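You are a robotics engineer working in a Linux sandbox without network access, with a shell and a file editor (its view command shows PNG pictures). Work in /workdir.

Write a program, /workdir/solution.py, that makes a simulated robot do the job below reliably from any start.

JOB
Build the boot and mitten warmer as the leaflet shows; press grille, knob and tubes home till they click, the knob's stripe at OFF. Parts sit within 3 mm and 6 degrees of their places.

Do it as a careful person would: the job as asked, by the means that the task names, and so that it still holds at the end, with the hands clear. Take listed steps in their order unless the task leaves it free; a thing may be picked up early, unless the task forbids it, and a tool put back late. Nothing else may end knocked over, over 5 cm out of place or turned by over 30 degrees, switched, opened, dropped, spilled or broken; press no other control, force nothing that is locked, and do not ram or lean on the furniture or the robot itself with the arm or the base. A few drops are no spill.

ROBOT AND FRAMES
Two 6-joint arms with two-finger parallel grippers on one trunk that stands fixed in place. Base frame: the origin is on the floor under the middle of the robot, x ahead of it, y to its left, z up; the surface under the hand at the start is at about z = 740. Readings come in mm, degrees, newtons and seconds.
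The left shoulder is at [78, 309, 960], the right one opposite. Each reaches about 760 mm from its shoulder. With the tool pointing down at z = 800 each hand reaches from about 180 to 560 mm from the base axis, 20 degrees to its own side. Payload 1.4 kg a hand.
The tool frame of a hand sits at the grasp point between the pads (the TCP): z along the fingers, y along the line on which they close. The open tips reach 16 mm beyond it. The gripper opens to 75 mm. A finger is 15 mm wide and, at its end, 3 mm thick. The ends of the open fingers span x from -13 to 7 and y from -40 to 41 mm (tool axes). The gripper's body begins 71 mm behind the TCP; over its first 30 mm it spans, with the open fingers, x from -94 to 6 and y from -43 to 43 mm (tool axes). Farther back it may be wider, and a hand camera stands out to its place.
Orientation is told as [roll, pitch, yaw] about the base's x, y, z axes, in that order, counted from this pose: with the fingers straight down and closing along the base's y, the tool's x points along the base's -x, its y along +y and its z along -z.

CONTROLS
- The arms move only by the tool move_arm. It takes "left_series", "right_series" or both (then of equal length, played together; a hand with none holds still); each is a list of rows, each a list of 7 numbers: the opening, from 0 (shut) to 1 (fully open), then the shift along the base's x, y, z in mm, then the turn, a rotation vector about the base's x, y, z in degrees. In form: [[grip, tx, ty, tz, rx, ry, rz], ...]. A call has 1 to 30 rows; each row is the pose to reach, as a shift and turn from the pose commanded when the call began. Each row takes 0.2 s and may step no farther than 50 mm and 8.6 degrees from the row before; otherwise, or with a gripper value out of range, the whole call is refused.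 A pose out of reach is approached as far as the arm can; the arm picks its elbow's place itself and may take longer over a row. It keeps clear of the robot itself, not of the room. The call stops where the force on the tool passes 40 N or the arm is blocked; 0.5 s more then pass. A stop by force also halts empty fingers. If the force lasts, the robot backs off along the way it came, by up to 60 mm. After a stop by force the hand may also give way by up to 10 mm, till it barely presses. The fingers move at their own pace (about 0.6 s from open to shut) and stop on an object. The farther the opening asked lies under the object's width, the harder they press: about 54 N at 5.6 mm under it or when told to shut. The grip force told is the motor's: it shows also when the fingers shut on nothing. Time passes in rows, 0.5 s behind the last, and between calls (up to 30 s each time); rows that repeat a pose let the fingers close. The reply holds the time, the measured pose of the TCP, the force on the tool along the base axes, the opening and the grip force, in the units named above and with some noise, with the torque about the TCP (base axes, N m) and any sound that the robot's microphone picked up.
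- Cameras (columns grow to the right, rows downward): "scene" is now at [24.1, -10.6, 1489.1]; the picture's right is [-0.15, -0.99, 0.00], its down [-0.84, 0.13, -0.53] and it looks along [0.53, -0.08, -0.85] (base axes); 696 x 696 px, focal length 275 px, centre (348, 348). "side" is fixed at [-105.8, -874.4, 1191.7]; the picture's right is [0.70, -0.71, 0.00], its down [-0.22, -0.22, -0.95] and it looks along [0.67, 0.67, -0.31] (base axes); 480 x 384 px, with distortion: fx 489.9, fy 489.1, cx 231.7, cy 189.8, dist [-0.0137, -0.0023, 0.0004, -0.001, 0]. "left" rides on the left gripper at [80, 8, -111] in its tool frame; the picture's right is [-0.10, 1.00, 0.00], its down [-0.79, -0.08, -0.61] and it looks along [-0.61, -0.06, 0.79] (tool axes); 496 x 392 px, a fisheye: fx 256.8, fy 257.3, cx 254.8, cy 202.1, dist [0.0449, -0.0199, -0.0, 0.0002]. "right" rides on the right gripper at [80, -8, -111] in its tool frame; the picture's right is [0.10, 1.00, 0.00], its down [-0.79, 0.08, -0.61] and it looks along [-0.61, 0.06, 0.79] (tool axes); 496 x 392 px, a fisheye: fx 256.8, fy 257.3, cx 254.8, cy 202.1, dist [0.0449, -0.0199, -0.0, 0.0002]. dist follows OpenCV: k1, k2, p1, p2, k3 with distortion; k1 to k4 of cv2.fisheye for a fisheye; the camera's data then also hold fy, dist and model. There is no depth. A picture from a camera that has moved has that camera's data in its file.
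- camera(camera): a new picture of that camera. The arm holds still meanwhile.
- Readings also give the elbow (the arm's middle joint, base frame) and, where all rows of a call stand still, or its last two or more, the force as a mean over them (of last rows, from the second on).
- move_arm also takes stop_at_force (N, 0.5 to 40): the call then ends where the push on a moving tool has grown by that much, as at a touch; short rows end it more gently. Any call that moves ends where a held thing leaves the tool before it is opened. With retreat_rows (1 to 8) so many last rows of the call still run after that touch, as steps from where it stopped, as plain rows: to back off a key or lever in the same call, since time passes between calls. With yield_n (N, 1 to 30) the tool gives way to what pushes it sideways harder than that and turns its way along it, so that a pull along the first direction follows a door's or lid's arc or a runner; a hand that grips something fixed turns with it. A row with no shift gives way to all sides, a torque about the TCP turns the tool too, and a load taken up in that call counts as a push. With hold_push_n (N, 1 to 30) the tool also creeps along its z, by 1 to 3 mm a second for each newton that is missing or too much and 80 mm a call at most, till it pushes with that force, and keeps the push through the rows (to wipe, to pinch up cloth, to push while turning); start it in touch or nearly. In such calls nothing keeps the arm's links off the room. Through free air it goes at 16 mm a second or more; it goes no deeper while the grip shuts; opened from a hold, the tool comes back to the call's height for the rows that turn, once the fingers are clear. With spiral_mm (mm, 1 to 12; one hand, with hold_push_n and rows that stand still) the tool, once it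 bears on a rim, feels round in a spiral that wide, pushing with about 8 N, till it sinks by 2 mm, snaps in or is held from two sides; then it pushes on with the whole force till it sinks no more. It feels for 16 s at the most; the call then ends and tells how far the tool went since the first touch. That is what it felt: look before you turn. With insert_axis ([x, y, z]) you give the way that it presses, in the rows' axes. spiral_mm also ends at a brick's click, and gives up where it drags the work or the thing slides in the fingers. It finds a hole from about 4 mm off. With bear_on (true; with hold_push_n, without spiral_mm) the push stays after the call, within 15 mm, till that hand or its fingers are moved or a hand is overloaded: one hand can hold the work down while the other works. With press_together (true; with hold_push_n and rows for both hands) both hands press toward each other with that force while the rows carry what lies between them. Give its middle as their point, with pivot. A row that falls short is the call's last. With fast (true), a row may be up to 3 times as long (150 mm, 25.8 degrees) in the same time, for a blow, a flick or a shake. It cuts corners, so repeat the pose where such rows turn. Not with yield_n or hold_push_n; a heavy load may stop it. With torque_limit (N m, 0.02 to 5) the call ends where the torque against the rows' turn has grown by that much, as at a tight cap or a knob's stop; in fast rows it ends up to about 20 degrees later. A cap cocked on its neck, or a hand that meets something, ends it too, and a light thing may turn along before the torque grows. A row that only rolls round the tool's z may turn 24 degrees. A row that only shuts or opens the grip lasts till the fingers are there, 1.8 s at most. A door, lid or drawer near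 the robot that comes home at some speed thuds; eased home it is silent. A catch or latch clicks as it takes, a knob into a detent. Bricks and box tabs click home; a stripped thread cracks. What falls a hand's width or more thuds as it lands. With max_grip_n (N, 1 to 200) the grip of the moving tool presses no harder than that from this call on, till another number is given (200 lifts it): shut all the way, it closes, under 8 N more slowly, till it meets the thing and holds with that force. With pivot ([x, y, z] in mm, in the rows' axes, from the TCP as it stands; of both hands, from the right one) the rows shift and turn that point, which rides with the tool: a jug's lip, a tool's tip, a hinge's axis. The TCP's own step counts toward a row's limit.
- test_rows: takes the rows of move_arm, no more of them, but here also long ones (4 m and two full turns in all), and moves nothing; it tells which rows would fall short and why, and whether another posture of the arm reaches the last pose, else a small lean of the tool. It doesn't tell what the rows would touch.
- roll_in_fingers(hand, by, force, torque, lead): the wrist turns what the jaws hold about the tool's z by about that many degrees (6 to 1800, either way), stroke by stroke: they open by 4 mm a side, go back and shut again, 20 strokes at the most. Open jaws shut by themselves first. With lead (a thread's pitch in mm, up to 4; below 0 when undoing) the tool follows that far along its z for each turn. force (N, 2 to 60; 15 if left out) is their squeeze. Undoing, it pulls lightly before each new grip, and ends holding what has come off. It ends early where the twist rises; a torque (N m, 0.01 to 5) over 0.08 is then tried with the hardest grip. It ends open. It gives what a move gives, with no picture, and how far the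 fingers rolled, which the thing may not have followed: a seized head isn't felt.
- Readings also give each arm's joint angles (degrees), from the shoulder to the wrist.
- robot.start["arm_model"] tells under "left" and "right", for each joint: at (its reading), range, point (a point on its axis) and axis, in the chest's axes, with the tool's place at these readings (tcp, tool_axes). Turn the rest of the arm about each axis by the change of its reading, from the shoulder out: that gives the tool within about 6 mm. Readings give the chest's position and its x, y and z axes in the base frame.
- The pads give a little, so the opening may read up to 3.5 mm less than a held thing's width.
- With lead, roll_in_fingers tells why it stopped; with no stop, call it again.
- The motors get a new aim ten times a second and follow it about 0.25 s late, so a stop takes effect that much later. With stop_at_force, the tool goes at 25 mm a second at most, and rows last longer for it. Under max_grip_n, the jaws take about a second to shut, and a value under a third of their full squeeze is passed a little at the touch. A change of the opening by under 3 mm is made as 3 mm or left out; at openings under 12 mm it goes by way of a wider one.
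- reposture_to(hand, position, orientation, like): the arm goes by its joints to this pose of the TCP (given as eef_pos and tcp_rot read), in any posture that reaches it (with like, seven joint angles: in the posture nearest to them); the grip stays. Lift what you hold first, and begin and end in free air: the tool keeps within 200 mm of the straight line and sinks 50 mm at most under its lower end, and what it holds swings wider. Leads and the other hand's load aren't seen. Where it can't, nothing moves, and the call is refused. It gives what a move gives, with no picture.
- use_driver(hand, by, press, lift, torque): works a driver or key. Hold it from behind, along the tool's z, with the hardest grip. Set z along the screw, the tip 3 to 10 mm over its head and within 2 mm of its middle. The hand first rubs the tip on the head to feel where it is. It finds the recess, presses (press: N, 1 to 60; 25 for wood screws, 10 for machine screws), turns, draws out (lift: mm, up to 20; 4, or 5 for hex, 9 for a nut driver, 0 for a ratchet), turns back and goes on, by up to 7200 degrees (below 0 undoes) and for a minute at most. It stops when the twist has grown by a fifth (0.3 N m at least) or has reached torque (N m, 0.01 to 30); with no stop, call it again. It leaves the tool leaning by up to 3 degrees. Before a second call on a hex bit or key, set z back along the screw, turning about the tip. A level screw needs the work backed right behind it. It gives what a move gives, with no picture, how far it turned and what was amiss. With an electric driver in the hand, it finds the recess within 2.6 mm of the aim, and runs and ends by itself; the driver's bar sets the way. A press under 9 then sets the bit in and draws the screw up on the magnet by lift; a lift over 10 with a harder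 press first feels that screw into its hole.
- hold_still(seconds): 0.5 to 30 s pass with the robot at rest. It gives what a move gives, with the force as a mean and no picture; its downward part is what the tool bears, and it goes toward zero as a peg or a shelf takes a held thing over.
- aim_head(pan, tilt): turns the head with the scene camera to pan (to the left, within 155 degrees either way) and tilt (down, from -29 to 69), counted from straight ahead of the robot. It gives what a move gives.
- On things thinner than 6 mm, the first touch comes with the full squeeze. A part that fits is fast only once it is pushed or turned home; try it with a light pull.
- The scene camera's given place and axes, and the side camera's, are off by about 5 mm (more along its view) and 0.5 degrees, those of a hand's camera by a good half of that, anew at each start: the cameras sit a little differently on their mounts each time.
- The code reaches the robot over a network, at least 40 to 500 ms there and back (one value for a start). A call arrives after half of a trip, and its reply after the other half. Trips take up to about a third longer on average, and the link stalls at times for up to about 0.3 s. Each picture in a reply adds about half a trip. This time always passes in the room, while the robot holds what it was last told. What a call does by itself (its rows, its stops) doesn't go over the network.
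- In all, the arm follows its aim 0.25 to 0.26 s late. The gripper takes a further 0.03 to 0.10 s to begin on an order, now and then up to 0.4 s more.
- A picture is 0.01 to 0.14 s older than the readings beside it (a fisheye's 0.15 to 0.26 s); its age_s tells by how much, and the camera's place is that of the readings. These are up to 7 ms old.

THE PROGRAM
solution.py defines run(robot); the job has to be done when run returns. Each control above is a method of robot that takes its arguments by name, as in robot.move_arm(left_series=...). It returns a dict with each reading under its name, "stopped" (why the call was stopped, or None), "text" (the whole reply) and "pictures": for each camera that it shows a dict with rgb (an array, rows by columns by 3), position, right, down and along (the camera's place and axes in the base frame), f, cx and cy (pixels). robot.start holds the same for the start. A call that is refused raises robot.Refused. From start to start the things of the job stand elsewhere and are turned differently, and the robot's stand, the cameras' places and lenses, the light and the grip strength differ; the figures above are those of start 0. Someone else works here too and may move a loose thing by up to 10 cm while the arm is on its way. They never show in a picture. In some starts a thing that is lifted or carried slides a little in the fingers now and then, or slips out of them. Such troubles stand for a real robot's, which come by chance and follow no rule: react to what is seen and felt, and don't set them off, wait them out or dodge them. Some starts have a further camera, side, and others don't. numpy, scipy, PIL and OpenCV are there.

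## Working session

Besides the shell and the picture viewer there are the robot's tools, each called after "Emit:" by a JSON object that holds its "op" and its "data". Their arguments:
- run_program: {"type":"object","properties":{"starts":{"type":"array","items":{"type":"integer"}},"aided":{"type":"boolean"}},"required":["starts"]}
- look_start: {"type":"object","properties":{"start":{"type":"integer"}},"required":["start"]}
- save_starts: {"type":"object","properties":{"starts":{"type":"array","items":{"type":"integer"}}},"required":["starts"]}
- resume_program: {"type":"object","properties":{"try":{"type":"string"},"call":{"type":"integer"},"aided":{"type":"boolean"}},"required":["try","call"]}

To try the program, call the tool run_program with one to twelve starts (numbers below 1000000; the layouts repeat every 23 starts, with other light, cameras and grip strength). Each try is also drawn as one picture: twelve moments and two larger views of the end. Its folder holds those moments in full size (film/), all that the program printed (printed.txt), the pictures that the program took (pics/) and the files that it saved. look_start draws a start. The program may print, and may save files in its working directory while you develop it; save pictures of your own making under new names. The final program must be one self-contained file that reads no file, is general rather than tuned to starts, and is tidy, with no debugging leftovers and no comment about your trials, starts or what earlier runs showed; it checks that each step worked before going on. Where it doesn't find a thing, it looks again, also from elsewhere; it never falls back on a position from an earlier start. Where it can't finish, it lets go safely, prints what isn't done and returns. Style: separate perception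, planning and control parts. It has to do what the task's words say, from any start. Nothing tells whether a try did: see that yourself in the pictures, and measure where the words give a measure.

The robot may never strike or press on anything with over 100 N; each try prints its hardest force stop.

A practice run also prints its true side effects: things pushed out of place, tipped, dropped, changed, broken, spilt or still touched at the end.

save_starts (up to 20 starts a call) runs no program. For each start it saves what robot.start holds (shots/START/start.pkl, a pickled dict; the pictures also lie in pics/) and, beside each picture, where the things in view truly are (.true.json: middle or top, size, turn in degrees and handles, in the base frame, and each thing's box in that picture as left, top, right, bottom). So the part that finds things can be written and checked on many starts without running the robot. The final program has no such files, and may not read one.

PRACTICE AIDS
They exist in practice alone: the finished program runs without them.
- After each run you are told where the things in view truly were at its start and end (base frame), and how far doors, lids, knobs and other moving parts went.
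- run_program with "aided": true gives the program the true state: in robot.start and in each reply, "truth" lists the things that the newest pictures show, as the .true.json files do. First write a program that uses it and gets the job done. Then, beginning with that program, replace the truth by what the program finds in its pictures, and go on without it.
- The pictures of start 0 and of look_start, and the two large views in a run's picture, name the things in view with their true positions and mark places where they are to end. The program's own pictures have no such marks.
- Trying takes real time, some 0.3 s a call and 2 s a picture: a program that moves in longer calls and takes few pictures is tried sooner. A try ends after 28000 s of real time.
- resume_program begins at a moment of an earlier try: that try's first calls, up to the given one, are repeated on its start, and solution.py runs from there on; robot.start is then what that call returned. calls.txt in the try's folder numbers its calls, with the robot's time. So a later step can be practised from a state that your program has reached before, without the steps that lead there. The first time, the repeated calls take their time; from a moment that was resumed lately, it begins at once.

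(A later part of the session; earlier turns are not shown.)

```bash
cd /workdir; cat src/f_perception.py
```

```text
# ======================================================================================
# Perception: keeping the world model up to date
# ======================================================================================

BRIGHT_INSIDE = np.ones(3)


def area_around(point, reach):
    return np.array([point[:2] - reach, point[:2] + reach]).clip(*WORK_AREA)


def shows_top(view, pose):
    """Whether a view is steep enough for reading the stripe on the knob."""
    return unit(view.eye - origin(pose)) @ pose[:3, 2] > 0.4


def read_stripe(view, pose):
    """The knob's pose turned so that its x axis runs along the stripe; None if none is seen."""
    def paleness(frames, x, y):
        points = apply(frames, np.stack(grid(x, y, KNOB.length / 2 + 0.5), -1))
        pixels = view.pixels(points)
        return view.sample(view.rgb, pixels)[..., 1:].mean(-1) * (1 - view.sample(view.hidden, pixels))

    guesses = pose @ turn(2, np.arange(0, 360, 3) * DEG)
    profile = paleness(guesses, np.arange(5.0, 12.5), [-0.7, 0.7]).mean(1)
    usual = np.median(profile)
    if profile.max() < 1.25 * usual + 10:
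        return None
    pose = guesses[profile.argmax()]
    along, across = np.arange(4.0, 12.1), np.arange(-3.6, 3.7, 0.3)
    noise = 0.5 * view.pixel_size(origin(pose))
    for _ in range(2):
        pale = paleness(pose, along, across).reshape(len(along), -1) - usual
        pale = (pale - 0.3 * pale.max(1, keepdims=True)).clip(0) + 1e-6
        weights = np.r_[np.minimum(2 * pale.max(1) / pale.max(), 1) / noise, 1 / 0.8]
        middles = np.r_[pale @ across / pale.sum(1), 0]
        pose = pose @ turn(2, np.arctan(np.polyfit(np.r_[along, 0], middles, 1, w=weights)[0]))
    return pose


def leeway(shape, pose):
    """The covariance of a thing's pose as found from afar, given the ways in which it can lie."""
    if shape is LEAFLET:
        return variances((15, 15, 1), (0, 1, 4))
    if isinstance(shape, Block):
        return carried_over(variances((20, 6, 0.7), (0, 0, 4)), pose, origin(pose))
    if np.abs(pose[2, 2]) > 0.9:
        return variances((6, 6, 1.5), (0.3, 0.3, 0))
    along = np.r_[0, 0, 0, pose[:3, 2]]
    kept = np.eye(6) - np.outer(along, along)
    return kept @ variances((6, 6, 4), (5, 5, 6)) @ kept


class Perception:
    GOOD_MATCH = 0.4

    def __init__(self, robot, arms, world, calibration):
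        self.robot, self.arms, self.world, self.calibration = robot, arms, world, calibration
        self.table_colours = {name: [] for name in ("scene", *MIRROR)}
        self.finger_looks = dict.fromkeys(MIRROR, 0)
        self.decoys = []            # shapes and poses that proved to be something else

    # ---- taking pictures ----

    def look(self, name):
        """A new view from a camera, calibrated on the base where that shows in it."""
        picture = self.robot.camera(camera=name)["pictures"][name]
        if name == "scene":
            told = shift(picture["position"])
            axes = np.array([picture["right"], picture["down"], picture["along"]]).T
            told[:3, :3] = Rotation.from_matrix(axes).as_matrix()
            camera = partial(self.calibration.scene_camera, told)
        else:
            arm = self.arms[name]
            self.calibration.note_posture(name, arm.q)
            camera = partial(self.calibration.hand_camera, name, arm.q, arm.play)
        view = View(picture, camera())
        if name in MIRROR and self.finger_looks[name] < 3:
            self.calibrate_on_fingers(view, camera, self.arms[name])
        self.hide_arms(view, name)
        colours = self.table_colours[name]
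        seen = view.table_colour(self.world.solids())
        if seen is not None:
            colours.append(seen)
        view.balance(np.median(colours, 0) if colours else TABLE_RGB)
        view.shows_base = self.calibrate_on_base(view, camera, name)
        if view.shows_base and name in MIRROR:
            view.mark_rims(*BASE.contours(self.world.base.pose, view.eye))
        return view

    def hide_arms(self, view, name):
        for side, arm in self.arms.items():
            if side == name:
                Fingers(arm.width).hide(view, arm.tool())
            else:
                centres, radii = self.calibration.link_balls(side, arm.q)
                view.hide_balls(centres, radii + 15)
                centres, radii = hand_balls(side, arm.width)
                view.hide_balls(apply(arm.tool(), centres), radii + 12)

    def calibrate_on_fingers(self, view, camera, arm):
        def appears(x):
            tool = self.calibration.tool(arm.side, arm.q, arm.play, x)
            return view.pose @ inverse(camera(x)) @ tool

        fit = fit_pose([view], Fingers(arm.width), arm.tool(), variances(5, 0.6),
                       reaches=(9, 6, 4, 2, 2), contrast=-BRIGHT_INSIDE)
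        if fit.support > 0.6:
            self.calibration.observe(appears, fit.pose, fit.covariance + variances(0.3, 0.2))
            self.finger_looks[arm.side] += 1
            view.pose = camera()

    def calibrate_on_base(self, view, camera, name):
        """Corrects the calibration by how the base appears; tells whether it was seen."""
        def appears(x):
            return view.pose @ inverse(camera(x)) @ self.calibration.base(x)

        def fit_base():
            start = self.world.base.pose
            doubt = self.calibration.uncertainty(appears)
            rough = np.trace(doubt[3:, 3:]) > (1.5 * DEG) ** 2 and name in MIRROR
            if rough:
                start = self.turned_to_fit(view, start, origin(self.arms[name].tool()))
            return fit_pose([view], BASE, start, 9 * doubt + variances(3, 0.5),
                            self.world.solids([self.world.base]), (7, 5, 3, 2, 2), BRIGHT_INSIDE)

        fit = None
        if self.world.base.pose is not None:
            points = BASE.outline(self.world.base.pose, view.eye)[0]
            steepness = unit(view.eye - origin(self.world.base.pose))[2]
            if view.sees(points, self.world.solids([self.world.base])).mean() < 0.2 or steepness < 0.2:
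                return False
            fit = fit_base()
        if fit is None or fit.support < 0.5:
            if not self.find_base(view):
                return False
            fit = fit_base()
            if fit.support < 0.5:
                return False
        covariance = fit.covariance + variances(0.1, 0.03)
        if self.calibration.surprise(appears, fit.pose, covariance) > 7:
            self.calibration.doubt_base(10, 2)
        self.calibration.observe(appears, fit.pose, covariance)
        self.world.place_base(self.calibration.base())
        view.pose = camera()
        return True

    @staticmethod
    def turned_to_fit(view, pose, pivot):
        """The base's pose, turned about the hand until its outline lies on the white plate."""
        light = cv2.GaussianBlur(view.rgb.min(2), (0, 0), 2)
        for span, step in ((7.5, 1.5), (1.5, 0.5)):
            angles = np.arange(-span, span + 0.1, step) * DEG
            turns = twist(np.stack(grid(0, 0, 0, angles, angles, angles), -1))
            poses = shift(pivot) @ turns @ shift(-pivot) @ pose
            outwards = 3 * np.cross(BASE.directions, UP)
            inner, outer = (view.pixels(apply(poses, (BASE.points + way)[::3]))
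                            for way in (-outwards, outwards))
            free = (1 - view.sample(view.hidden, inner)) * (1 - view.sample(view.hidden, outer))
            steps = np.clip(view.sample(light, inner) - view.sample(light, outer), -40, 40)
            pose = poses[(steps * free).sum(1).argmax()]
        return pose

    def find_base(self, view):
        last = self.world.base.pose
        area = WORK_AREA if last is None else area_around(origin(last), 130)
        stances = BASE.stances()
        if last is not None:
            stances = stances[np.abs(wrap(heading_of(stances) - heading_of(last))) < 60 * DEG]
        score, pose = search(view, BASE, stances, self.world.spots(area, 8), view.hidden, 8)
        if score < self.GOOD_MATCH:
            return False
        fit = fit_pose([view], BASE, pose, variances((10, 10, 0), (0, 0, 5)),
                       reaches=(8, 5, 3, 2, 2), contrast=BRIGHT_INSIDE)
        if fit.support < 0.45:
            return False
        self.calibration.move_base(BASE.on_table(fit.pose))
        if last is not None:
            self.calibration.doubt_base(15, 3)
        self.world.place_base(self.calibration.base())
        return True

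    # ---- loose things ----

    def find_table(self, view):
        spots = np.stack(np.meshgrid(*(np.arange(a, b, 5) for a, b in WORK_AREA.T), TABLE_HEIGHT), -1)
        wood = view.sample(view.likeness("table") * (1 - view.hidden), view.pixels(spots[:, :, 0]))
        wood = cv2.morphologyEx(np.uint8(wood > 0.6), cv2.MORPH_OPEN, np.ones((7, 7)))
        _, labels, stats, _ = cv2.connectedComponentsWithStats(wood)
        large = 1 + np.flatnonzero(stats[1:, cv2.CC_STAT_AREA] > 1000)
        points = np.float32(spots[np.isin(labels, large)][:, 0, :2])
        if len(points):
            self.world.table_edge = cv2.approxPolyDP(cv2.convexHull(points), 6, True)[:, 0]

    def claimed(self, view, thing, on_base=False):
        """An image that marks what is hidden or is known to show something else.

        For a thing on the base, the top of that is left free but for its holes.
        """
        base, blocked = self.world.base, np.zeros_like(view.hidden)
        if on_base:
            view.cover(blocked, apply(base.pose, filled(BASE.hulls[0])), 1)
            view.cover(blocked, apply(base.pose, BASE.points), -1)
            for hole in BASE.points[BASE.outer_count:].reshape(-1, 40, 3):
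                view.cover(blocked, apply(base.pose, hole), 1)
        others = [(other.shape, other.pose)
                  for other in self.world.known([thing, base] if on_base else [thing])
                  if isinstance(thing.shape, Block) or other.shape not in (TUBE_BOARD, NOZZLE_RACK)]
        decoys = [decoy for decoy in self.decoys if decoy[0] is thing.shape and thing.pose is None]
        for shape, pose in others + decoys:
            for hull in shape.hulls:
                view.cover(blocked, apply(pose, hull if len(hull) > 8 else filled(hull)), 1)
        return np.maximum(blocked, view.hidden)

    def is_there(self, view, thing):
        """Whether a thing still is where it is believed to be; None if the view cannot tell."""
        shifts = np.stack(grid(np.arange(-8, 9, 2.0), np.arange(-8, 9, 2.0), 0), -1)
        if view.sees(origin(thing.pose)[None] + thing.shape.seeds).mean() < 0.5:
            return None
        on_base = isinstance(thing.shape, Kind) and self.world.over_base(origin(thing.pose)[None])[0]
        blocked = self.claimed(view, thing, on_base)
        scores, shown = match(view, thing.shape, thing.pose, shifts, blocked, 1)
        if shown[len(shown) // 2] < 0.6:
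            return True if scores.max() > self.GOOD_MATCH else None
        return bool(scores.max() > 0.25)

    def best_match(self, view, thing, area, fallen):
        """The best score and pose for a thing in an area; fallen, it may also be on the base."""
        shape = thing.shape
        step = 8 if not isinstance(shape, Kind) else 4 if shape in TUBES else 2.5
        spots = self.world.spots(area, step, 8)
        if view.fisheye is not None:
            spots = spots[np.linalg.norm(spots + TABLE_HEIGHT * UP - view.eye, axis=1) < 480]
        blocked = self.claimed(view, thing)
        searches = [(shape.stances(), spots, blocked, 0.0)]
        if fallen and isinstance(shape, Kind):
            spots = self.world.raised(spots)
            searches.append((shape.fallen_stances(), spots, blocked, 0.03))
            spots, blocked = spots[self.world.over_base(spots)], self.claimed(view, thing, True)
            handicap = 0.3 if shape.colour == "grey" else 0.1
            searches += [(shape.stances(), spots, blocked, handicap),
                         (shape.fallen_stances(), spots, blocked, handicap + 0.03)]
        best = (0.0, None)
        for stances, spots, blocked, handicap in searches:
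            if len(stances) and len(spots):
                score, pose = search(view, shape, stances, spots, blocked, step)
                best = (score - handicap, pose) if score - handicap > best[0] else best
        return best

    def find(self, view, thing, area, fallen=False):
        """Searches an area for a thing, also for it fallen over; tells whether it was found."""
        shape = thing.shape
        score, pose = self.best_match(view, thing, area, fallen)
        if score < (0.25 if isinstance(shape, Block) else self.GOOD_MATCH):
            return False
        if isinstance(shape, Block):
            pose = fit_widely([view], shape, pose, leeway(shape, pose), self.world.solids([thing])).pose
        elif view.fisheye is None:
            level = np.diag([1, 1, 0.3, 0.3, 0.3, 1] if isinstance(shape, Kind) else np.ones(6))
            pose = fit_pose([view], shape, pose, level @ leeway(shape, pose) @ level,
                            self.world.solids([thing]), (3, 2, 2)).pose
        turned = read_stripe(view, pose) if shape is KNOB else None
        thing.rest_at(pose if turned is None else turned)
        thing.foot_odds = 0.0
        return True

    def take_stock(self, view, fallen=False):
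        """Checks the loose things that a view shows, and searches it for moved and lost ones."""
        order = (LEAFLET, IMPELLER, KNOB, MITTEN, BOOT, GRILLE, SHORT_TUBE, LONG_TUBE, CARTRIDGE,
                 NOZZLE_RACK, TUBE_BOARD)
        things = sorted(self.world.fixtures + self.world.loose(), key=lambda t: order.index(t.shape))
        from_afar = view.fisheye is None
        moved = {thing: thing.pose for thing in things if thing.pose is not None
                 and (from_afar or np.linalg.norm(origin(thing.pose) - view.eye) < 380)
                 and self.is_there(view, thing) is False}
        for thing in moved:
            thing.pose = None
        for thing in things:
            if thing in moved:
                if not self.find(view, thing, area_around(origin(moved[thing]), 130), True):
                    thing.pose = moved[thing]
            elif thing.pose is None and (from_afar or isinstance(thing.shape, Kind)):
                nearby = thing.last_place is not None and self.find(
                    view, thing, area_around(thing.last_place, 150), True)
                if not nearby:
                    self.find(view, thing, WORK_AREA, fallen)
        if from_afar:
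            self.tell_boards_apart()

    def tell_boards_apart(self):
        """The two boards look alike from afar; the tubes' one is the one nearer to them."""
        boards = [thing for thing in self.world.fixtures if thing.shape is not LEAFLET]
        tubes = [origin(part.pose) for part in self.world.loose()
                 if part.shape in TUBES and part.pose is not None]
        if len(tubes) == 4 and all(board.pose is not None for board in boards):
            boards.sort(key=lambda board: np.linalg.norm(origin(board.pose) - np.mean(tubes, 0)))
            for board, shape in zip(boards, (TUBE_BOARD, NOZZLE_RACK)):
                board.pose, board.shape = shape.on_table(board.pose), shape

    def measure(self, view, thing):
        """Measures a loose thing from close by; tells whether it is there, None if hidden."""
        solids, wide = self.world.solids([thing]), leeway(thing.shape, thing.pose)
        if view.trace(thing.shape, thing.pose, solids)[3] < 0.3:
            return None
        if thing.doubt is None:
            fit = fit_widely([view], thing.shape, thing.pose, wide, solids)
        else:
            fit = fit_near_or_far(view, thing.shape, thing.pose, thing.doubt, wide, solids)
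        if fit.support < 0.45:
            return False
        if isinstance(thing.shape, Block):
            thing.pose = thing.shape.on_table(fit.pose)
            return True
        pose = spun_like(fit.pose, thing.pose)
        if thing.shape is KNOB and shows_top(view, pose):
            pose = read_stripe(view, pose)
            if pose is None:
                return False
        thing.pose = pose
        thing.doubt = 4 * fit.covariance + variances(1.5 * view.pixel_size(origin(pose)), 0.4)
        return True

    def study(self, view, part):
        """Measures a part, searching the view if it has moved, and then the things next to it."""
        self.take_stock(view)
        if not self.measure(view, part):
            believed, gone = part.pose, self.is_there(view, part) is False
            part.lose()
            if not (self.find(view, part, area_around(part.last_place, 130), True)
                    and self.measure(view, part)):
                if gone:
                    self.decoys.append((part.shape, believed))
                part.pose = None if gone else believed
                return False
        for thing in self.world.loose() + self.world.fixtures:
            if thing is not part and thing.pose is not None and thing.shape is not LEAFLET:
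                if min(solid.distance(origin(part.pose))
                       for solid in thing.shape.solids(thing.pose)) < 110:
                    self.measure(view, thing)
        return True

    # ---- parts in the hand and on the base ----

    def measure_held(self, view, part, tool, grasp):
        """The tool's pose in the frame of the part that it holds; None if the part is not seen."""
        pose = tool @ inverse(grasp)
        near, far = (carried_over(variances((mm, 0.6, mm), (0.7, degrees, 0.7)), tool @ shift(PINCH),
                                  origin(pose)) for mm, degrees in ((1.3, 1.5), (6, 7)))
        fit = fit_near_or_far(view, part.shape, pose, near, far)
        if fit.support < 0.45:
            return None
        pose = spun_like(fit.pose, pose)
        turned = read_stripe(view, pose) if part.shape is KNOB and shows_top(view, pose) else None
        if turned is not None and turned[:3, 0] @ pose[:3, 0] > 0.9:
            pose = turned
        return inverse(pose) @ tool

    def measure_seated(self, view, part):
        """Measures a built-in part; tells whether it is in its seat, None if the view cannot."""
        goal = spun_like(self.world.goal(part.seat), part.pose)
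        solids = self.world.solids([part])
        lean = 2.5 if part.shape in TUBES and not part.clicked else 0.5
        prior = carried_over(variances((0.6, 0.6, 0.3 if part.clicked else 1.0), (lean, lean, 0)),
                             goal @ shift(0, 0, -part.shape.length / 2), origin(goal))
        fit = fit_pose([view], part.shape, goal, prior, solids, (5, 3, 2, 2))
        if fit.visible < 0.2:
            return None
        points, pixels, normals, _ = view.trace(part.shape, fit.pose, solids)
        colour = view.likeness(SHADES.get(part.shape.colour, part.shape.colour))
        if fit.support < 0.4 or view.sample(colour, pixels - 3 * normals).mean() < 0.5:
            return False
        if part.shape in TUBES:
            part.pose = spun_like(fit.pose, part.pose)
        if part.shape is KNOB:
            top = apply(goal, 11 * spokes(16) + KNOB.length / 2 * UP)
            in_view = shows_top(view, goal) and view.sees(top, solids).all()
            turned = read_stripe(view, fit.pose) if in_view else None
            if turned is None:
                return None
            part.pose = spun_like(goal, turned)
        return True
```

```bash
cd /workdir; cat src/c_kit.py
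```

```text
# ======================================================================================
# Model of the kit
# ======================================================================================

TABLE_HEIGHT = 740.0
TABLE = Solid(shift(700, 0, TABLE_HEIGHT - 100), (900, 1200, 100))
WORK_AREA = np.array([[180.0, -760.0], [1000.0, 760.0]])      # where things are looked for


class Shape:
    """A body made of convex pieces, each given by points whose hull it is."""

    def __init__(self, colour, hulls, seeds):
        self.colour, self.hulls = colour, hulls
        self.seeds = np.stack(grid([-seeds, 0, seeds], [-seeds, 0, seeds], 0), -1)

    def outwards(self, points, directions, eye):
        return unit(np.cross(points - eye, directions))

    def core(self, pose, outline):
        """Points that are seen well within the outline."""
        return (outline[::2] + origin(pose)) / 2

    def contours(self, pose, eye):
        """Like the outline, with any edges that show within it."""
        return self.outline(pose, eye)

    def outline(self, pose, eye, count=120):
        """Points on the outline as an eye sees it, and its direction there, anticlockwise."""
        along = unit(origin(pose) - eye)
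        across = unit(np.cross(along, [0.01, 1, 0.02]))
        axes = np.array([across, np.cross(across, along), along]).T

        def flatten(points):
            local = (points - eye) @ axes
            return local[:, :2] / np.maximum(local[:, 2:], 1)

        loops = []
        for hull in self.hulls:
            points = apply(pose, hull)
            order = cv2.convexHull(np.float32(1000 * flatten(points)), returnPoints=False)[:, 0]
            loops.append(points[np.r_[order, order[0]]])
        flats = [flatten(loop) for loop in loops]
        lengths = [np.r_[0, np.cumsum(np.linalg.norm(np.diff(f, axis=0), axis=1))] for f in flats]
        step = max(length[-1] for length in lengths) / count
        points, directions = [], []
        for loop, length in zip(loops, lengths):
            at = np.interp(np.arange(step / 2, length[-1], step), length, np.arange(len(loop)))
            k = at.astype(int)
            way = loop[k + 1] - loop[k]
            spots = loop[k] + (at - k)[:, None] * way
            outside = np.ones(len(k), bool)
            for other, flat in zip(loops, flats):
                if other is not loop:
                    normals = unit(np.diff(flat, axis=0)[:, ::-1] * [1, -1])
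                    beyond = ((flatten(spots)[:, None] - flat[:-1]) * normals).sum(-1).max(1)
                    outside &= beyond > step / 4
            points.append(spots[outside])
            directions.append(unit(way[outside]))
        return np.concatenate(points), np.concatenate(directions)


class Block(Shape):
    """A box that stands on the table, with its origin in the middle of its top."""

    def __init__(self, colour, size, clutter=0.0):
        self.half, self.clutter = np.array(size) / 2, clutter
        self.top = TABLE_HEIGHT + size[2]
        super().__init__(colour, [Solid(shift(0, 0, -self.half[2]), self.half).corners()], 20)

    def solids(self, pose):
        """The box, and a bar for the pegs or other clutter along its top."""
        box = Solid(pose @ shift(0, 0, -self.half[2]), self.half)
        bar = Solid(pose, (self.half[0] - 22, 13, self.clutter))
        return [box, bar] if self.clutter else [box]

    def stances(self):
        return shift(0, 0, self.top) @ turn(2, np.arange(0, 180, 5) * DEG)

    def on_table(self, pose):
        return shift(*origin(pose)[:2], self.top) @ turn(2, heading_of(pose))


class Plate(Block):
    """A block that is known by the outline of its lid and of the holes (x, y, radius) in it."""

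    def __init__(self, colour, size, lid, holes):
        super().__init__(colour, size)
        self.lid = lid
        corners = np.array([(1, -1, 0), (1, 1, 0), (-1, 1, 0), (-1, -1, 0)]) * self.half
        points, directions = [], []
        for a, b in zip(corners, np.roll(corners, -1, 0)):
            points.append(np.linspace(a, b, int(np.linalg.norm(b - a) / 5))[1:-1])
            directions.append(np.tile(unit(b - a), (len(points[-1]), 1)))
        self.outer_count = sum(map(len, points))
        for x, y, radius in holes:
            points.append([x, y, 0] + radius * spokes(40))
            directions.append(np.cross(spokes(40), UP))
        self.points, self.directions = np.concatenate(points), np.concatenate(directions)

    def outline(self, pose, eye, count=120):
        every = 1 if count > 100 else 4
        return apply(pose, self.points[::every]), self.directions[::every] @ pose[:3, :3].T

    def contours(self, pose, eye):
        """Where the lid's side shows, its lower edge counts; the upper one only if well apart."""
        way = apply(inverse(pose), [eye]) - self.points
        ahead = (way * np.cross(self.directions, UP)).sum(1)
        lower = (ahead > 0) & (np.arange(len(way)) < self.outer_count)
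        upper = ~lower | (self.lid * ahead > 0.05 * (way ** 2).sum(1))
        points = np.r_[self.points[upper], self.points[lower] - self.lid * UP]
        directions = np.r_[self.directions[upper], self.directions[lower]]
        return apply(pose, points), directions @ pose[:3, :3].T

    def outwards(self, points, directions, eye):
        return np.cross(directions, UP)

    def core(self, pose, outline):
        return apply(pose, np.c_[np.arange(-140, 141, 20), np.full(15, 5), np.zeros(15)])

    def stances(self):
        return shift(0, 0, self.top) @ turn(2, np.arange(0, 360, 5) * DEG)


class Tent(Shape):
    """A folded card that stands on the table, with its origin in the middle of its front."""

    def __init__(self, colour, width, height, lean):
        self.half, self.lean = np.array([0, width / 2, height / 2]), lean
        super().__init__(colour, [Solid(np.eye(4), self.half).corners()], 40)

    def solids(self, pose):
        return [Solid(pose @ shift(45, 0, 0), self.half + [52, 8, 8])]

    def stances(self):
        return (turn(2, np.arange(-45, 46, 3) * DEG)
                @ shift(0, 0, TABLE_HEIGHT + self.half[2] * np.cos(self.lean)) @ turn(1, self.lean))


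def turned_points(profile):
    """Points on rings about the z axis, one ring for each (radius, height)."""
    return np.concatenate([r * spokes(48) + z * UP for r, z in profile])


class Kind(Shape):
    """A turned part, its origin halfway up its axis.

    Each profile lists (radius, height) of a convex piece; `holds` are the heights at which
    the pads may take it, and `width` is its diameter there.
    """

    def __init__(self, name, colour, profiles, width, holds):
        self.name, self.width = name, width
        self.length = max(z for profile in profiles for _, z in profile)
        self.radius = max(r for profile in profiles for r, _ in profile)
        self.holds = np.array(holds) - self.length / 2
        self.profiles = [np.array(profile, float) - [0, self.length / 2] for profile in profiles]
        super().__init__(colour, [turned_points(profile) for profile in self.profiles], 5)

    def solids(self, pose):
        return [Solid(pose @ shift(0, 0, (p[0, 1] + p[-1, 1]) / 2),
                      (p[:, 0].max(), (p[-1, 1] - p[0, 1]) / 2)) for p in self.profiles]

    def balls(self):
        """Centres and radii of balls that fill the part."""
        balls = []
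        for profile in self.profiles:
            radius, low, high = profile[:, 0].max(), profile[0, 1], profile[-1, 1]
            r = min(radius, (high - low) / 2, 8)
            for z, a in zip(*grid(np.linspace(low + r, high - r, int((high - low) / 16) + 1),
                                  np.arange(8) * np.pi / 4)):
                balls.append(((radius - r) * np.cos(a), (radius - r) * np.sin(a), z, r))
        return np.array(balls)[:, :3], np.array(balls)[:, 3]

    def standing(self):
        return shift(0, 0, TABLE_HEIGHT + self.length / 2)

    def lying(self, headings):
        return shift(0, 0, TABLE_HEIGHT + self.radius) @ turn(2, headings) @ turn(1, np.pi / 2)

    def stances(self):
        """How the part is laid out at first, over the origin."""
        return self.standing()[None]

    def fallen_stances(self):
        return self.lying(np.arange(0, 360 if self.length > 2 * self.radius else 0, 10) * DEG)


class Tube(Kind):
    """Its ends look alike but for a small chamfer at the foot, and only the foot clicks."""

    BORE = 13.0
    SQUARE_END = ((15.7, 0), (15.7, 24))
    FOOT = ((14.2, 0), (15.7, 3.3), (15.7, 24))

    def __init__(self, name, colour, length, holds):
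        super().__init__(name, colour, [[(15.8, 0), (15.8, length)]], 31.5, holds)

    def stances(self):
        return shift(0, 0, 2) @ self.lying(np.arange(0, 180, 7.5) * DEG)

    def fallen_stances(self):
        return self.standing()[None]

    def contours(self, pose, eye):
        """The outline, the near mouth, and what shows of the far mouth through it."""
        points, directions = self.outline(pose, eye)
        eye = apply(inverse(pose), [eye])[0]
        if abs(eye[2]) < self.length / 2 + 0.25 * np.hypot(eye[0], eye[1]):
            return points, directions
        sense = np.sign(eye[2])
        near, far = (self.BORE * spokes(60) + end * self.length / 2 * UP for end in (sense, -sense))
        through = far + (eye - far) * self.length / (abs(eye[2]) + self.length / 2)
        shown = np.hypot(through[:, 0], through[:, 1]) < self.BORE - 1.5
        round_it = sense * np.cross(spokes(60), UP) @ pose[:3, :3].T
        return (np.concatenate([points, apply(pose, near), apply(pose, far[shown])]),
                np.concatenate([directions, round_it, round_it[shown]]))


SPIGOT = [(11, 0), (12, 2), (12, 18)]
IMPELLER = Kind("impeller", "yellow", [[(21.8, 0), (21.8, 3), (18, 8)], [(6.8, 6), (6.8, 26)]],
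                13, [20, 23])
GRILLE = Kind("grille", "teal", [[(22.5, 0), (24, 2), (24, 7)], [(27.7, 6.5), (27.7, 21)]],
              55, [13, 16, 18.5])
KNOB = Kind("knob", "red", [[(15.6, 0), (15.6, 17), (13.6, 19)]], 31, [11, 14, 16.5])
CARTRIDGE = Kind("cartridge", "dark", [[(11.6, 0), (12.85, 2), (12.85, 40)]], 25, [31, 34, 37])
SHORT_TUBE = Tube("short tube", "grey", 90, [45, 57, 69, 80])
LONG_TUBE = Tube("long tube", "dark", 135, [68, 84, 99, 113, 125])
MITTEN = Kind("mitten nozzle", "blue",
              [SPIGOT, [(17.2, 17.5), (17.4, 34), (14.2, 62), (12.5, 70), (9.4, 75), (4.5, 78)]],
              34, [28, 36, 44, 53])
BOOT = Kind("boot nozzle", "orange",
            [SPIGOT, [(16, 17.5), (19.7, 22), (22.3, 28), (22.9, 44), (21.1, 56), (17.2, 64),
                      (10.5, 67), (2, 68.6)]], 45, [34, 40, 46, 53])
TUBES = (SHORT_TUBE, LONG_TUBE)

WELL, SHAFT = (-95.0, -34.0), (105.0, -34.0)
CARTRIDGE_HOLES = [(-20.0, -34.0), (36.0, -34.0)]
MIDDLE_SOCKETS = [(-37.0, 38.0), (37.0, 38.0)]
OUTER_SOCKETS = [(-111.0, 38.0), (111.0, 38.0)]
BASE = Plate("white", (298, 147.8, 55), 20,
             [(*WELL, 24.4)] + [(*hole, 13.05) for hole in CARTRIDGE_HOLES]
             + [(*hole, 15.9) for hole in MIDDLE_SOCKETS + OUTER_SOCKETS])
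TUBE_BOARD = Block("pine", (250, 70, 12), clutter=14)
NOZZLE_RACK = Block("pine", (250, 70, 18))
LEAFLET = Tent("white", 420, 301, 30.5 * DEG)


@dataclass(eq=False)
class Seat:
    """The place of one part; heights count from the base's top."""
    kind: Kind
    spot: tuple
    bottom: float           # of the part when it is home
    depth: float            # how far it sinks from where it first can touch
    clicks: bool = False
    on: "Seat" = None       # the seat of the part that carries it
    recess: float = 0.0     # how far the fingertips may follow the part into the base

    def pose(self):
        """In the base's frame; the knob's stripe, its x axis, points to OFF."""
        return shift(*self.spot, self.bottom + self.kind.length / 2) @ turn(2, np.pi / 2)


def leaflet_steps():
    """The seats in the leaflet's order; those within one list may be filled in any order."""
    short = [Seat(SHORT_TUBE, spot, -20, 20, True) for spot in MIDDLE_SOCKETS]
    long = [Seat(LONG_TUBE, spot, -20, 20, True) for spot in OUTER_SOCKETS]
    return [[Seat(IMPELLER, WELL, -20, 20, recess=14)],
            [Seat(GRILLE, WELL, -6, 6, True)],
            [Seat(KNOB, SHAFT, 1, 11, True)],
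            [Seat(CARTRIDGE, spot, -20, 20) for spot in CARTRIDGE_HOLES],
            short, [Seat(MITTEN, tube.spot, 53, 17, on=tube) for tube in short],
            long, [Seat(BOOT, tube.spot, 98, 17, on=tube) for tube in long]]


@dataclass(eq=False)
class Thing:
    """One thing in the room; its pose is None while nobody knows where it is."""
    shape: Shape
    pose: np.ndarray = None
    doubt: np.ndarray = None        # the covariance of its pose, once measured from close by
    last_place: np.ndarray = None   # where it was before it was lost
    seat: Seat = None
    held: bool = False
    clicked: bool = False
    foot_odds: float = 0.0          # log odds that a tube's foot is where its pose has it

    def rest_at(self, pose, seat=None):
        self.pose, self.seat, self.doubt, self.held, self.clicked = pose, seat, None, False, False

    def weigh_ends(self, evidence):
        """Adds to the odds for a tube's foot, and turns its pose round if they go against it."""
        self.foot_odds += evidence
        if self.foot_odds < 0:
            self.pose, self.foot_odds = self.pose @ turn(0, np.pi), -self.foot_odds

    def lose(self):
        if self.pose is not None:
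            self.last_place = origin(self.pose)
        self.rest_at(None)


class World:
    """What is believed about the things on the table."""

    def __init__(self, steps):
        self.base = Thing(BASE)
        self.parts = [Thing(seat.kind) for step in steps for seat in step]
        self.fixtures = [Thing(LEAFLET), Thing(NOZZLE_RACK), Thing(TUBE_BOARD)]
        self.table_edge = None          # corners of the table top, anticlockwise

    def spots(self, area, step, inset=0.0):
        """A grid over an area (two corners) of the table, at height 0."""
        spots = np.stack(grid(*(np.arange(a, b + 1, step) for a, b in area.T), 0), -1)
        if self.table_edge is not None:
            for a, b in zip(self.table_edge, np.roll(self.table_edge, -1, 0)):
                spots = spots[(spots[:, :2] - a) @ unit([a[1] - b[1], b[0] - a[0]]) > inset]
        return spots

    def raised(self, spots):
        """The same spots, set on top of the base or the boards where these lie."""
        spots = spots.copy()
        for thing in self.known(self.parts):
            if isinstance(thing.shape, Block):
                local = np.abs(apply(inverse(thing.pose), spots))
                spots[(local < thing.shape.half)[:, :2].all(1), 2] = thing.shape.top - TABLE_HEIGHT
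        return spots

    def over_base(self, points):
        return (np.abs(apply(inverse(self.base.pose), points)) < BASE.half)[:, :2].all(1)

    def known(self, without=()):
        return [thing for thing in [self.base] + self.fixtures + self.parts
                if thing.pose is not None and thing not in without]

    def loose(self, kind=None):
        return [part for part in self.parts
                if part.seat is None and not part.held and kind in (None, part.shape)]

    def part_in(self, seat):
        return next((part for part in self.parts if seat and part.seat is seat), None)

    def riders(self, carrier):
        return [part for part in self.parts if part.seat and part.seat.on is carrier.seat]

    def solids(self, without=()):
        solids = [solid for thing in self.known(without) for solid in thing.shape.solids(thing.pose)]
        if self.base.pose is not None and not any(part.seat for part in self.parts if part.shape is KNOB):
            solids.append(Solid(self.base.pose @ shift(*SHAFT, 6), (3, 6)))
        return solids

    def place_base(self, pose):
        """Moves the base, and with it all that is built in."""
        for part in self.parts:
            if part.seat:
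                part.pose = pose @ inverse(self.base.pose) @ part.pose
        self.base.pose = pose

    def is_home(self, part):
        """Whether a part in its seat has clicked if it should, and points to OFF if it should."""
        turned = wrap(heading_of(part.pose) - heading_of(self.goal(part.seat)))
        return ((part.clicked or not part.seat.clicks)
                and (part.shape is not KNOB or abs(turned) < 3 * DEG))

    def goal(self, seat):
        """The pose that a part is to have in a seat."""
        carrier = self.part_in(seat.on)
        if carrier is None:
            return self.base.pose @ seat.pose()
        return carrier.pose @ inverse(seat.on.pose()) @ seat.pose()
```

```bash
cd /workdir; cat src/e_vision.py
```

```text
# ======================================================================================
# Perception: what one picture shows
# ======================================================================================

EDGE_BIAS = 0.4         # pixels by which blur may seem to grow or shrink a whole outline
TABLE_RGB = np.array([125.0, 97.0, 71.0])
COLOURS = {     # ranges of log lightness, log red/green and log blue/green, balanced on the table
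    "white": [((5.0, 9), (-0.13, 0.12), (-0.13, 0.18))],
    "grey": [((4.47, 5.4), (-0.12, 0.11), (-0.12, 0.18))],
    "dark": [((0, 4.5), (-0.25, 0.12), (-0.15, 0.18)), ((0, 3.85), (-1, 0.3), (-1, 0.2)),
             ((0, 4.9), (-2, -0.1), (-2, -0.12))],
    "teal": [((0, 4.7), (-0.35, -0.045), (-0.2, 0.1))],
    "blue": [((0, 9), (-3, -0.22), (0.16, 3))],
    "red": [((0, 9), (0.45, 4), (-0.5, 0.2))],
    "orange": [((0, 9), (0.36, 0.9), (-4, -0.55))],
    "yellow": [((0, 9), (0.0, 0.34), (-4, -0.62))],
    "pine": [((4.72, 9), (0.1, 0.32), (-0.6, -0.3))],
    "table": [((4.1, 5.0), (0.13, 0.34), (-0.4, -0.15))],
}
COLOURS["drab"] = COLOURS["grey"] + COLOURS["dark"] + COLOURS["teal"]
SHADES = {"grey": "drab", "dark": "drab", "teal": "drab"}       # what their edges may look like


class View:
    """A picture with the pose of its camera; `hidden` marks where it shows nothing of use."""

    def __init__(self, picture, pose):
        self.pose = pose
        self.rgb = cv2.GaussianBlur(np.float32(picture["rgb"]), (0, 0), 0.6)
        self.focal = np.array([picture["f"], picture.get("fy", picture["f"])], float)
        self.centre = np.array([picture["cx"], picture["cy"]], float)
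        self.fisheye = picture["dist"] if picture.get("model") == "fisheye" else None
        self.hidden = np.ones(self.rgb.shape[:2], np.float32)
        self.hidden[3:-3, 3:-3] = 0
        if self.fisheye is not None:
            rows, columns = np.indices(self.hidden.shape)
            self.hidden[np.hypot(columns - self.centre[0], rows - self.centre[1]) > 268] = 1
        if self.fisheye is None:
            self.centre -= 0.5
        self.tones, self.warmth, self.likenesses = None, None, {}
        self.rims = np.zeros_like(self.hidden)          # marks the edges of the base's top
        self.shows_base = False

    @property
    def eye(self):
        return origin(self.pose)

    def pixels(self, points):
        local = (points - self.eye) @ self.pose[:3, :3]
        if self.fisheye is None:
            return self.centre + self.focal * local[..., :2] / np.maximum(local[..., 2:], 1)
        off_axis = np.hypot(local[..., 0], local[..., 1]) + 1e-9
        angle = np.minimum(np.arctan2(off_axis, local[..., 2]), 1.5)
        bent = angle * np.polyval([*self.fisheye[::-1], 1], angle ** 2)
        return self.centre + self.focal * local[..., :2] * (bent / off_axis)[..., None]

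    def sample(self, image, pixels):
        flat = np.float32(np.clip(pixels, -9, 2000)).reshape(-1, 2)
        padded = np.resize(flat, (len(flat) // 1000 + 1, 1000, 2))
        values = cv2.remap(image, padded, None, cv2.INTER_LINEAR, borderMode=cv2.BORDER_REPLICATE)
        return values.reshape(-1, *image.shape[2:])[:len(flat)].reshape(
            pixels.shape[:-1] + image.shape[2:])

    def pixel_size(self, point):
        """How many mm a pixel spans at a point."""
        return np.linalg.norm(point - self.eye) / self.focal[0]

    def cover(self, image, points, grown=2):
        """Marks the hull of some points in an image; with a growth under 0, clears it."""
        hull = cv2.convexHull(np.int32(np.round(np.clip(self.pixels(points), -3000, 3000))))
        cv2.fillConvexPoly(image, hull, int(grown >= 0))
        cv2.polylines(image, [hull], True, 1, 2 * abs(grown) + 1)

    def mark_rims(self, points, directions):
        ends = np.int32(np.round(self.pixels(points[:, None] + directions[:, None] * [[-2.5], [2.5]])))
        cv2.polylines(self.rims, list(ends), False, 1, 3)

    def hide_balls(self, centres, radii):
        ahead = (centres - self.eye) @ self.pose[:3, 2]
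        for pixel, depth, radius in zip(self.pixels(centres), ahead, radii):
            if depth > radius:
                size = int(self.focal[0] * radius / depth) + 2
                cv2.circle(self.hidden, tuple(int(v) for v in pixel), size, 1, -1)

    def table_colour(self, solids):
        """The colour of the bare table, or None if too little of it is in view."""
        points = np.stack(grid(np.arange(300, 720, 12), np.arange(-480, 480, 12), TABLE_HEIGHT), -1)
        colours = self.sample(self.rgb, self.pixels(points[self.sees(points, solids, 10)]))
        red, green, blue = colours.T
        colours = colours[(red > 1.1 * green) & (green > 1.1 * blue)]
        return np.median(colours, 0) if len(colours) > 150 else None

    def balance(self, table_colour):
        balanced = self.rgb * np.float32(TABLE_RGB / table_colour)
        self.warmth = balanced[..., 0] - balanced[..., 2]
        logs = np.log(balanced + 12)
        self.tones = (logs.mean(-1), logs[..., 0] - logs[..., 1], logs[..., 2] - logs[..., 1])

    def likeness(self, colour):
        """An image of how well, from 0 to 1, each pixel matches a colour."""
        if colour not in self.likenesses:
            matches = [np.min([np.minimum(tone - low, high - tone) / blur for tone, (low, high), blur
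                               in zip(self.tones, ranges, (0.25, 0.08, 0.08))], 0)
                       for ranges in COLOURS[colour]]
            self.likenesses[colour] = np.float32(np.clip(0.5 + np.max(matches, 0), 0, 1))
        return self.likenesses[colour]

    def trace(self, shape, pose, solids):
        """The points of a shape's contours that are in view, their pixels, their outward
        normals in the picture, and their share of all."""
        points, directions = shape.contours(pose, self.eye)
        seen = self.sees(points, solids)
        points, pixels = points[seen], self.pixels(points[seen])
        normals = unit(self.pixels(points + 0.1 * directions[seen]) - pixels)[:, ::-1] * [-1, 1]
        return points, pixels, normals, seen.mean()

    def sees(self, points, solids=(), margin=2.0):
        seen = self.sample(self.hidden, self.pixels(points)) < 0.01
        for solid in solids:
            outside = solid.distance(points) > margin
            seen &= ~np.where(outside, solid.hides(self.eye, points, margin),
                              solid.hides(self.eye, points, -1.5))
        return seen


def filled(corners):
    """Corner points together with points on all the lines between them."""
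    corners = np.array(corners, float)
    return np.linspace(corners[:, None], corners[None, :], 6).reshape(-1, 3)


class Fingers:
    """The fingers at some opening, as the camera on their hand sees them."""

    BACK_EDGE = np.array([(-13, 0.0, 8), (-45, 1.75, -30)])         # y counts out from the pad
    OUTER_EDGE = np.array([(5.6, 3.3, 13), (5.9, 7.5, -11.7), (6.3, 19.7, -42)])
    CORNERS = [(6, 0.3, 15.5), (-7, 0, 15.5), (-13, 0, 8), (-50, 2, -36), (-94, 4, -58),
               (6, 4, -68), (6, 2.5, 15.5), (6, 22, -47), (6, 23, -68), (-94, 23, -68)]

    def __init__(self, opening):
        self.opening = opening

    def placed(self, points, sign):
        return (np.array(points, float) + [0, self.opening / 2, 0]) * [1, sign, 1]

    def contours(self, pose, eye):
        points, directions = [], []
        for sign, (edge, sense) in itertools.product((-1, 1), ((self.BACK_EDGE, 1),
                                                               (self.OUTER_EDGE, -1))):
            line = apply(pose, self.placed(edge, sign))
            for a, b in zip(line, line[1:]):
                points.append(np.linspace(a, b, 22)[1:-1])
                directions.append(np.tile(sense * sign * unit(b - a), (20, 1)))
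        return np.concatenate(points), np.concatenate(directions)

    def hide(self, view, tool):
        hulls = [self.placed(self.CORNERS, -1), self.placed(self.CORNERS, 1),
                 np.stack(grid([-94, 6], [-45, 45], [-78, -64]), -1),
                 np.stack(grid([-75, -8], [-36, 36], [-190, -78]), -1)]
        for hull in hulls:
            view.cover(view.hidden, apply(tool, filled(hull)))


def find_edges(view, pixels, normals, reach, inside):
    """The offsets along their normals of edges near some pixels, and which of them are clear.

    `inside` names the colour within the outline, or is the step in colour that leads into it.
    """
    steps = np.arange(-reach - 1.5, reach + 1.6, 0.5)
    probes = pixels[:, None] + steps[:, None] * normals[:, None]
    colours = view.sample(view.rgb, probes)
    slopes = colours[:, :-2] - colours[:, 2:]
    steps, probes = steps[1:-1], probes[:, 1:-1]
    appeal = np.exp(-0.5 * (steps / reach) ** 2)
    if isinstance(inside, str):
        slopes = np.linalg.norm(slopes, axis=-1)
        inner, outer = (view.sample(view.likeness(inside), probes + way * normals[:, None])
                        for way in (-2, 2))
        appeal = appeal * (0.15 + inner) * (1.25 - outer) * (1 - view.sample(view.rims, probes))
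    else:
        slopes = slopes @ unit(inside)
    peaks = np.zeros(slopes.shape, bool)
    peaks[:, 2:-2] = slopes[:, 2:-2] >= np.maximum(slopes[:, 1:-3], slopes[:, 3:-1])
    scores = slopes * appeal * (peaks & (slopes > 6))
    best = scores.argmax(1).clip(2)
    before, peak, after = (slopes[np.arange(len(best)), best + k] for k in (-2, 0, 2))
    offsets = steps[best] + np.clip((before - after) / (2 * (before - 2 * peak + after) - 1e-6), -1, 1)
    free = view.sample(view.hidden, pixels + offsets[:, None] * normals) < 0.01
    return offsets, (scores.max(1, initial=0) > 0.5) & free


@dataclass
class Fit:
    pose: np.ndarray
    covariance: np.ndarray
    support: float          # the share of the visible outline that lies on an edge
    visible: float          # the share of the outline that is in view


def fit_pose(views, shape, start, prior, solids=(), reaches=(6, 4, 2, 2), contrast=None,
             expected=None):
    """Fits a shape's outline to the edges in some views.

    `prior` is the covariance of its pose about the expected one, by default about the start.
    """
    pose, expected = start, start if expected is None else expected
    trust = np.diag(np.full(7, EDGE_BIAS ** -2))
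    trust[:6, :6] = np.linalg.inv(prior + variances(1e-3, 1e-4))
    for reach in reaches:
        slopes, offsets, shown, visible = [], [], 0, 0
        for view in views:
            points, pixels, normals, share = view.trace(shape, pose, solids)
            shown, visible = shown + len(points), visible + share / len(views)
            offset, clear = find_edges(view, pixels, normals, reach,
                                       SHADES.get(shape.colour, shape.colour) if contrast is None
                                       else contrast)
            moved = view.pixels(points[:, None] + 0.1 * np.eye(3)) - pixels[:, None]
            slope = (moved * normals[:, None]).sum(-1) / 0.1
            turning = np.cross(points - origin(pose), slope)
            slopes.append(np.c_[slope, turning, np.ones(len(slope))][clear])
            offsets.append(offset[clear])
        slopes, offsets = np.concatenate(slopes), np.concatenate(offsets)
        step, pull = np.zeros(7), trust[:, :6] @ difference(pose, expected)
        for scale in reach * np.array([1, 0.5, 0.3, 0.2, 0.2]):
            weights = 1 / (1 + ((offsets - slopes @ step) / scale) ** 2) / 0.7 ** 2
            information = slopes.T @ (weights[:, None] * slopes) + trust
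            step = np.linalg.solve(information, slopes.T @ (weights * offsets) + pull)
        pose = displaced(pose, step[:6])
    support = (np.abs(offsets - slopes @ step) < 0.9).sum() / max(shown, 1)
    return Fit(pose, np.linalg.inv(information)[:6, :6], support, visible)


def edge_scores(view, shape, pose, changes, solids):
    """How well a shape's contours lie on edges after each of many small changes to its pose."""
    points, _, normals, _ = view.trace(shape, pose, solids)
    pixels = view.pixels(apply(displaced(pose, changes) @ inverse(pose), points[::2]))
    inner, outer = pixels - 1.7 * normals[::2], pixels + 1.7 * normals[::2]
    a, b = view.sample(view.rgb, inner), view.sample(view.rgb, outer)
    steps = np.minimum(np.linalg.norm(a - b, axis=-1) / (0.1 * (a + b).mean(-1) + 16), 1)
    like = view.likeness(SHADES.get(shape.colour, shape.colour))
    steps *= 0.7 + 0.3 * (view.sample(like, inner) - view.sample(like, outer))
    return (steps * (1 - view.sample(np.maximum(view.hidden, view.rims), pixels))).sum(1)


def fit_widely(views, shape, start, prior, solids=()):
    """Like `fit_pose`, from the most promising of many poses that the prior allows."""
    random = np.random.default_rng(0)
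    values, vectors = np.linalg.eigh(prior)
    scale = (vectors * np.sqrt(values.clip(0))).T
    draws, starts = np.zeros((1, 6)), [start]
    for scatter, count in ((1.2, 2400), (0.3, 1200), (0.1, 600)):
        draws = np.resize(draws, (count, 6)) + scatter * random.normal(size=(count, 6))
        scores = sum(edge_scores(view, shape, start, draws @ scale, solids) for view in views)
        draws = draws[np.argsort(-scores)[:count // 30]]
        starts += list(displaced(start, draws[:2] @ scale))
    fits = [fit_pose(views, shape, pose, prior, solids, (3, 2, 2), expected=start) for pose in starts]
    trust = np.linalg.inv(prior + variances(0.5, 0.5))

    def merit(fit):
        change = difference(start, fit.pose)
        return fit.support - 0.008 * change @ trust @ change

    return max(fits, key=merit)


def fit_near_or_far(view, shape, pose, near, far, solids=()):
    """Fits within a tight prior, unless a wide one allows a clearly better fit."""
    fit = fit_pose([view], shape, pose, near, solids, (5, 3, 2, 2))
    if fit.support < 0.75:
        wide = fit_widely([view], shape, pose, far, solids)
        if wide.support > fit.support + 0.15:
            return wide
    return fit


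def silhouette(pixels, size, blur):
    """An image of the hull of some pixels, blurred as the camera would."""
    fine = np.zeros(size[::-1] * 6, np.uint8)
    cv2.fillConvexPoly(fine, cv2.convexHull(np.int32(16 * (6 * pixels + 2.5))), 1, cv2.LINE_8, 4)
    image = cv2.resize(np.float32(fine), tuple(size), interpolation=cv2.INTER_AREA)
    return cv2.GaussianBlur(image, (0, 0), blur)


def measure_chamfer(view, end):
    """How chamfered a tube's end is, from -0.5 for square to 0.5 for a foot, and its variance.

    The tube, which is less warm in colour than the wood behind it, runs along the pose's z.
    """
    def filled_in(where):
        weights = np.float32(where & free)
        return (cv2.GaussianBlur(warmth * weights, (0, 0), 2.5)
                / (cv2.GaussianBlur(weights, (0, 0), 2.5) + 1e-6))

    hulls = [view.pixels(apply(end, turned_points(p))) for p in (Tube.SQUARE_END, Tube.FOOT)]
    corner = np.floor(hulls[0].min(0) - 12)
    size = (hulls[0].max(0) + 12 - corner).astype(int)
    pixels = corner + np.moveaxis(np.indices(size[::-1])[::-1], 0, -1)
    warmth, free = view.sample(view.warmth, pixels), view.sample(view.hidden, pixels) < 0.01
    tip, back = view.pixels(apply(end, [0 * UP, 10 * UP]))
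    trust = np.diag(np.array([2, 3, 3, 0.4, 0.4]) ** -2)
    for _ in range(4):
        square, foot = (silhouette(hull - corner, size, 1.6) for hull in hulls)
        behind = filled_in(square < 0.03)
        contrast = behind - filled_in(foot > 0.97)
        band = (square > 0.03) & (foot < 0.97) & free & (contrast > 8)
        band &= (pixels - back) @ (back - tip) < 0
        if band.sum() < 60:
            return 0.0, 9.0
        model, contrast = (square + foot) / 2, contrast[band]
        misses = (behind - warmth)[band] / contrast - model[band]
        down, right = np.gradient(model)
        slopes = np.stack([foot - square, -right, -down, np.hypot(right, down),
                           cv2.Laplacian(model, -1)], -1)[band]
        step, noise = np.zeros(5), 0.03 ** 2 + (2 / contrast) ** 2
        for _ in range(4):
            weights = 1 / (3 * noise + 1.5 * (misses - slopes @ step) ** 2)
            information = slopes.T @ (weights[:, None] * slopes) + trust
            step = np.linalg.solve(information, slopes.T @ (weights * misses))
        hulls = [hull + step[1:3] for hull in hulls]
    return step[0], np.linalg.inv(information)[0, 0]


def foot_evidence(view, tube, pose):
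    """The log odds, by one view, that a tube's foot is where its pose has it."""
    ends = pose @ turn(0, [0, np.pi]) @ shift(0, 0, -tube.length / 2)
    (foot, foot_variance), (top, top_variance) = (measure_chamfer(view, end) for end in ends)
    return 1.4 * np.clip(foot - top, -0.9, 0.9) / (0.05 + 3 * (foot_variance + top_variance))


def match(view, shape, stance, shifts, blocked, slack):
    """How well a shape's colour fills its outline and ends there, for several shifts of a pose.

    Returns scores, of which 1 is the best, and the shares of the outline that are in view.
    """
    points, directions = shape.outline(stance, view.eye, 40)
    band = slack + view.pixel_size(origin(stance))
    outwards = band * shape.outwards(points, directions, view.eye)
    probes = np.concatenate([points + outwards, points - outwards, shape.core(stance, points)])
    pixels = view.pixels(probes + shifts[:, None])
    like, free = view.sample(view.likeness(shape.colour), pixels), 1 - view.sample(blocked, pixels)
    n = len(points)
    outside = (like * free)[:, :n].sum(1) / (free[:, :n].sum(1) + 0.05 * n)
    inside = (like * free)[:, n:].sum(1) / (free[:, n:].sum(1) + 0.05 * n)
    return inside - outside, np.minimum(free[:, :n].mean(1), free[:, n:].mean(1))


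def search(view, shape, stances, spots, blocked, step):
    """The best score and pose of a shape at spots a step apart, in stances given at the origin."""
    seeds = view.pixels(spots[:, None] + origin(stances[0]) + shape.seeds)
    coloured = view.sample(view.likeness(shape.colour) * (1 - blocked), seeds)
    spots = spots[coloured.mean(1) > 0.3]
    cells = np.unique(np.round(spots / 120), axis=0, return_inverse=True)[1].ravel()
    best = (0.0, None)
    for cell, stance in itertools.product(np.unique(cells), stances):
        here = spots[cells == cell]
        middle = here.mean(0)
        scores, shown = match(view, shape, shift(middle) @ stance, here - middle, blocked, step / 2)
        scores = scores * np.clip(shown / 0.6, 0, 1)
        if scores.max() > best[0]:
            best = (scores.max(), shift(here[scores.argmax()]) @ stance)
    return best
```

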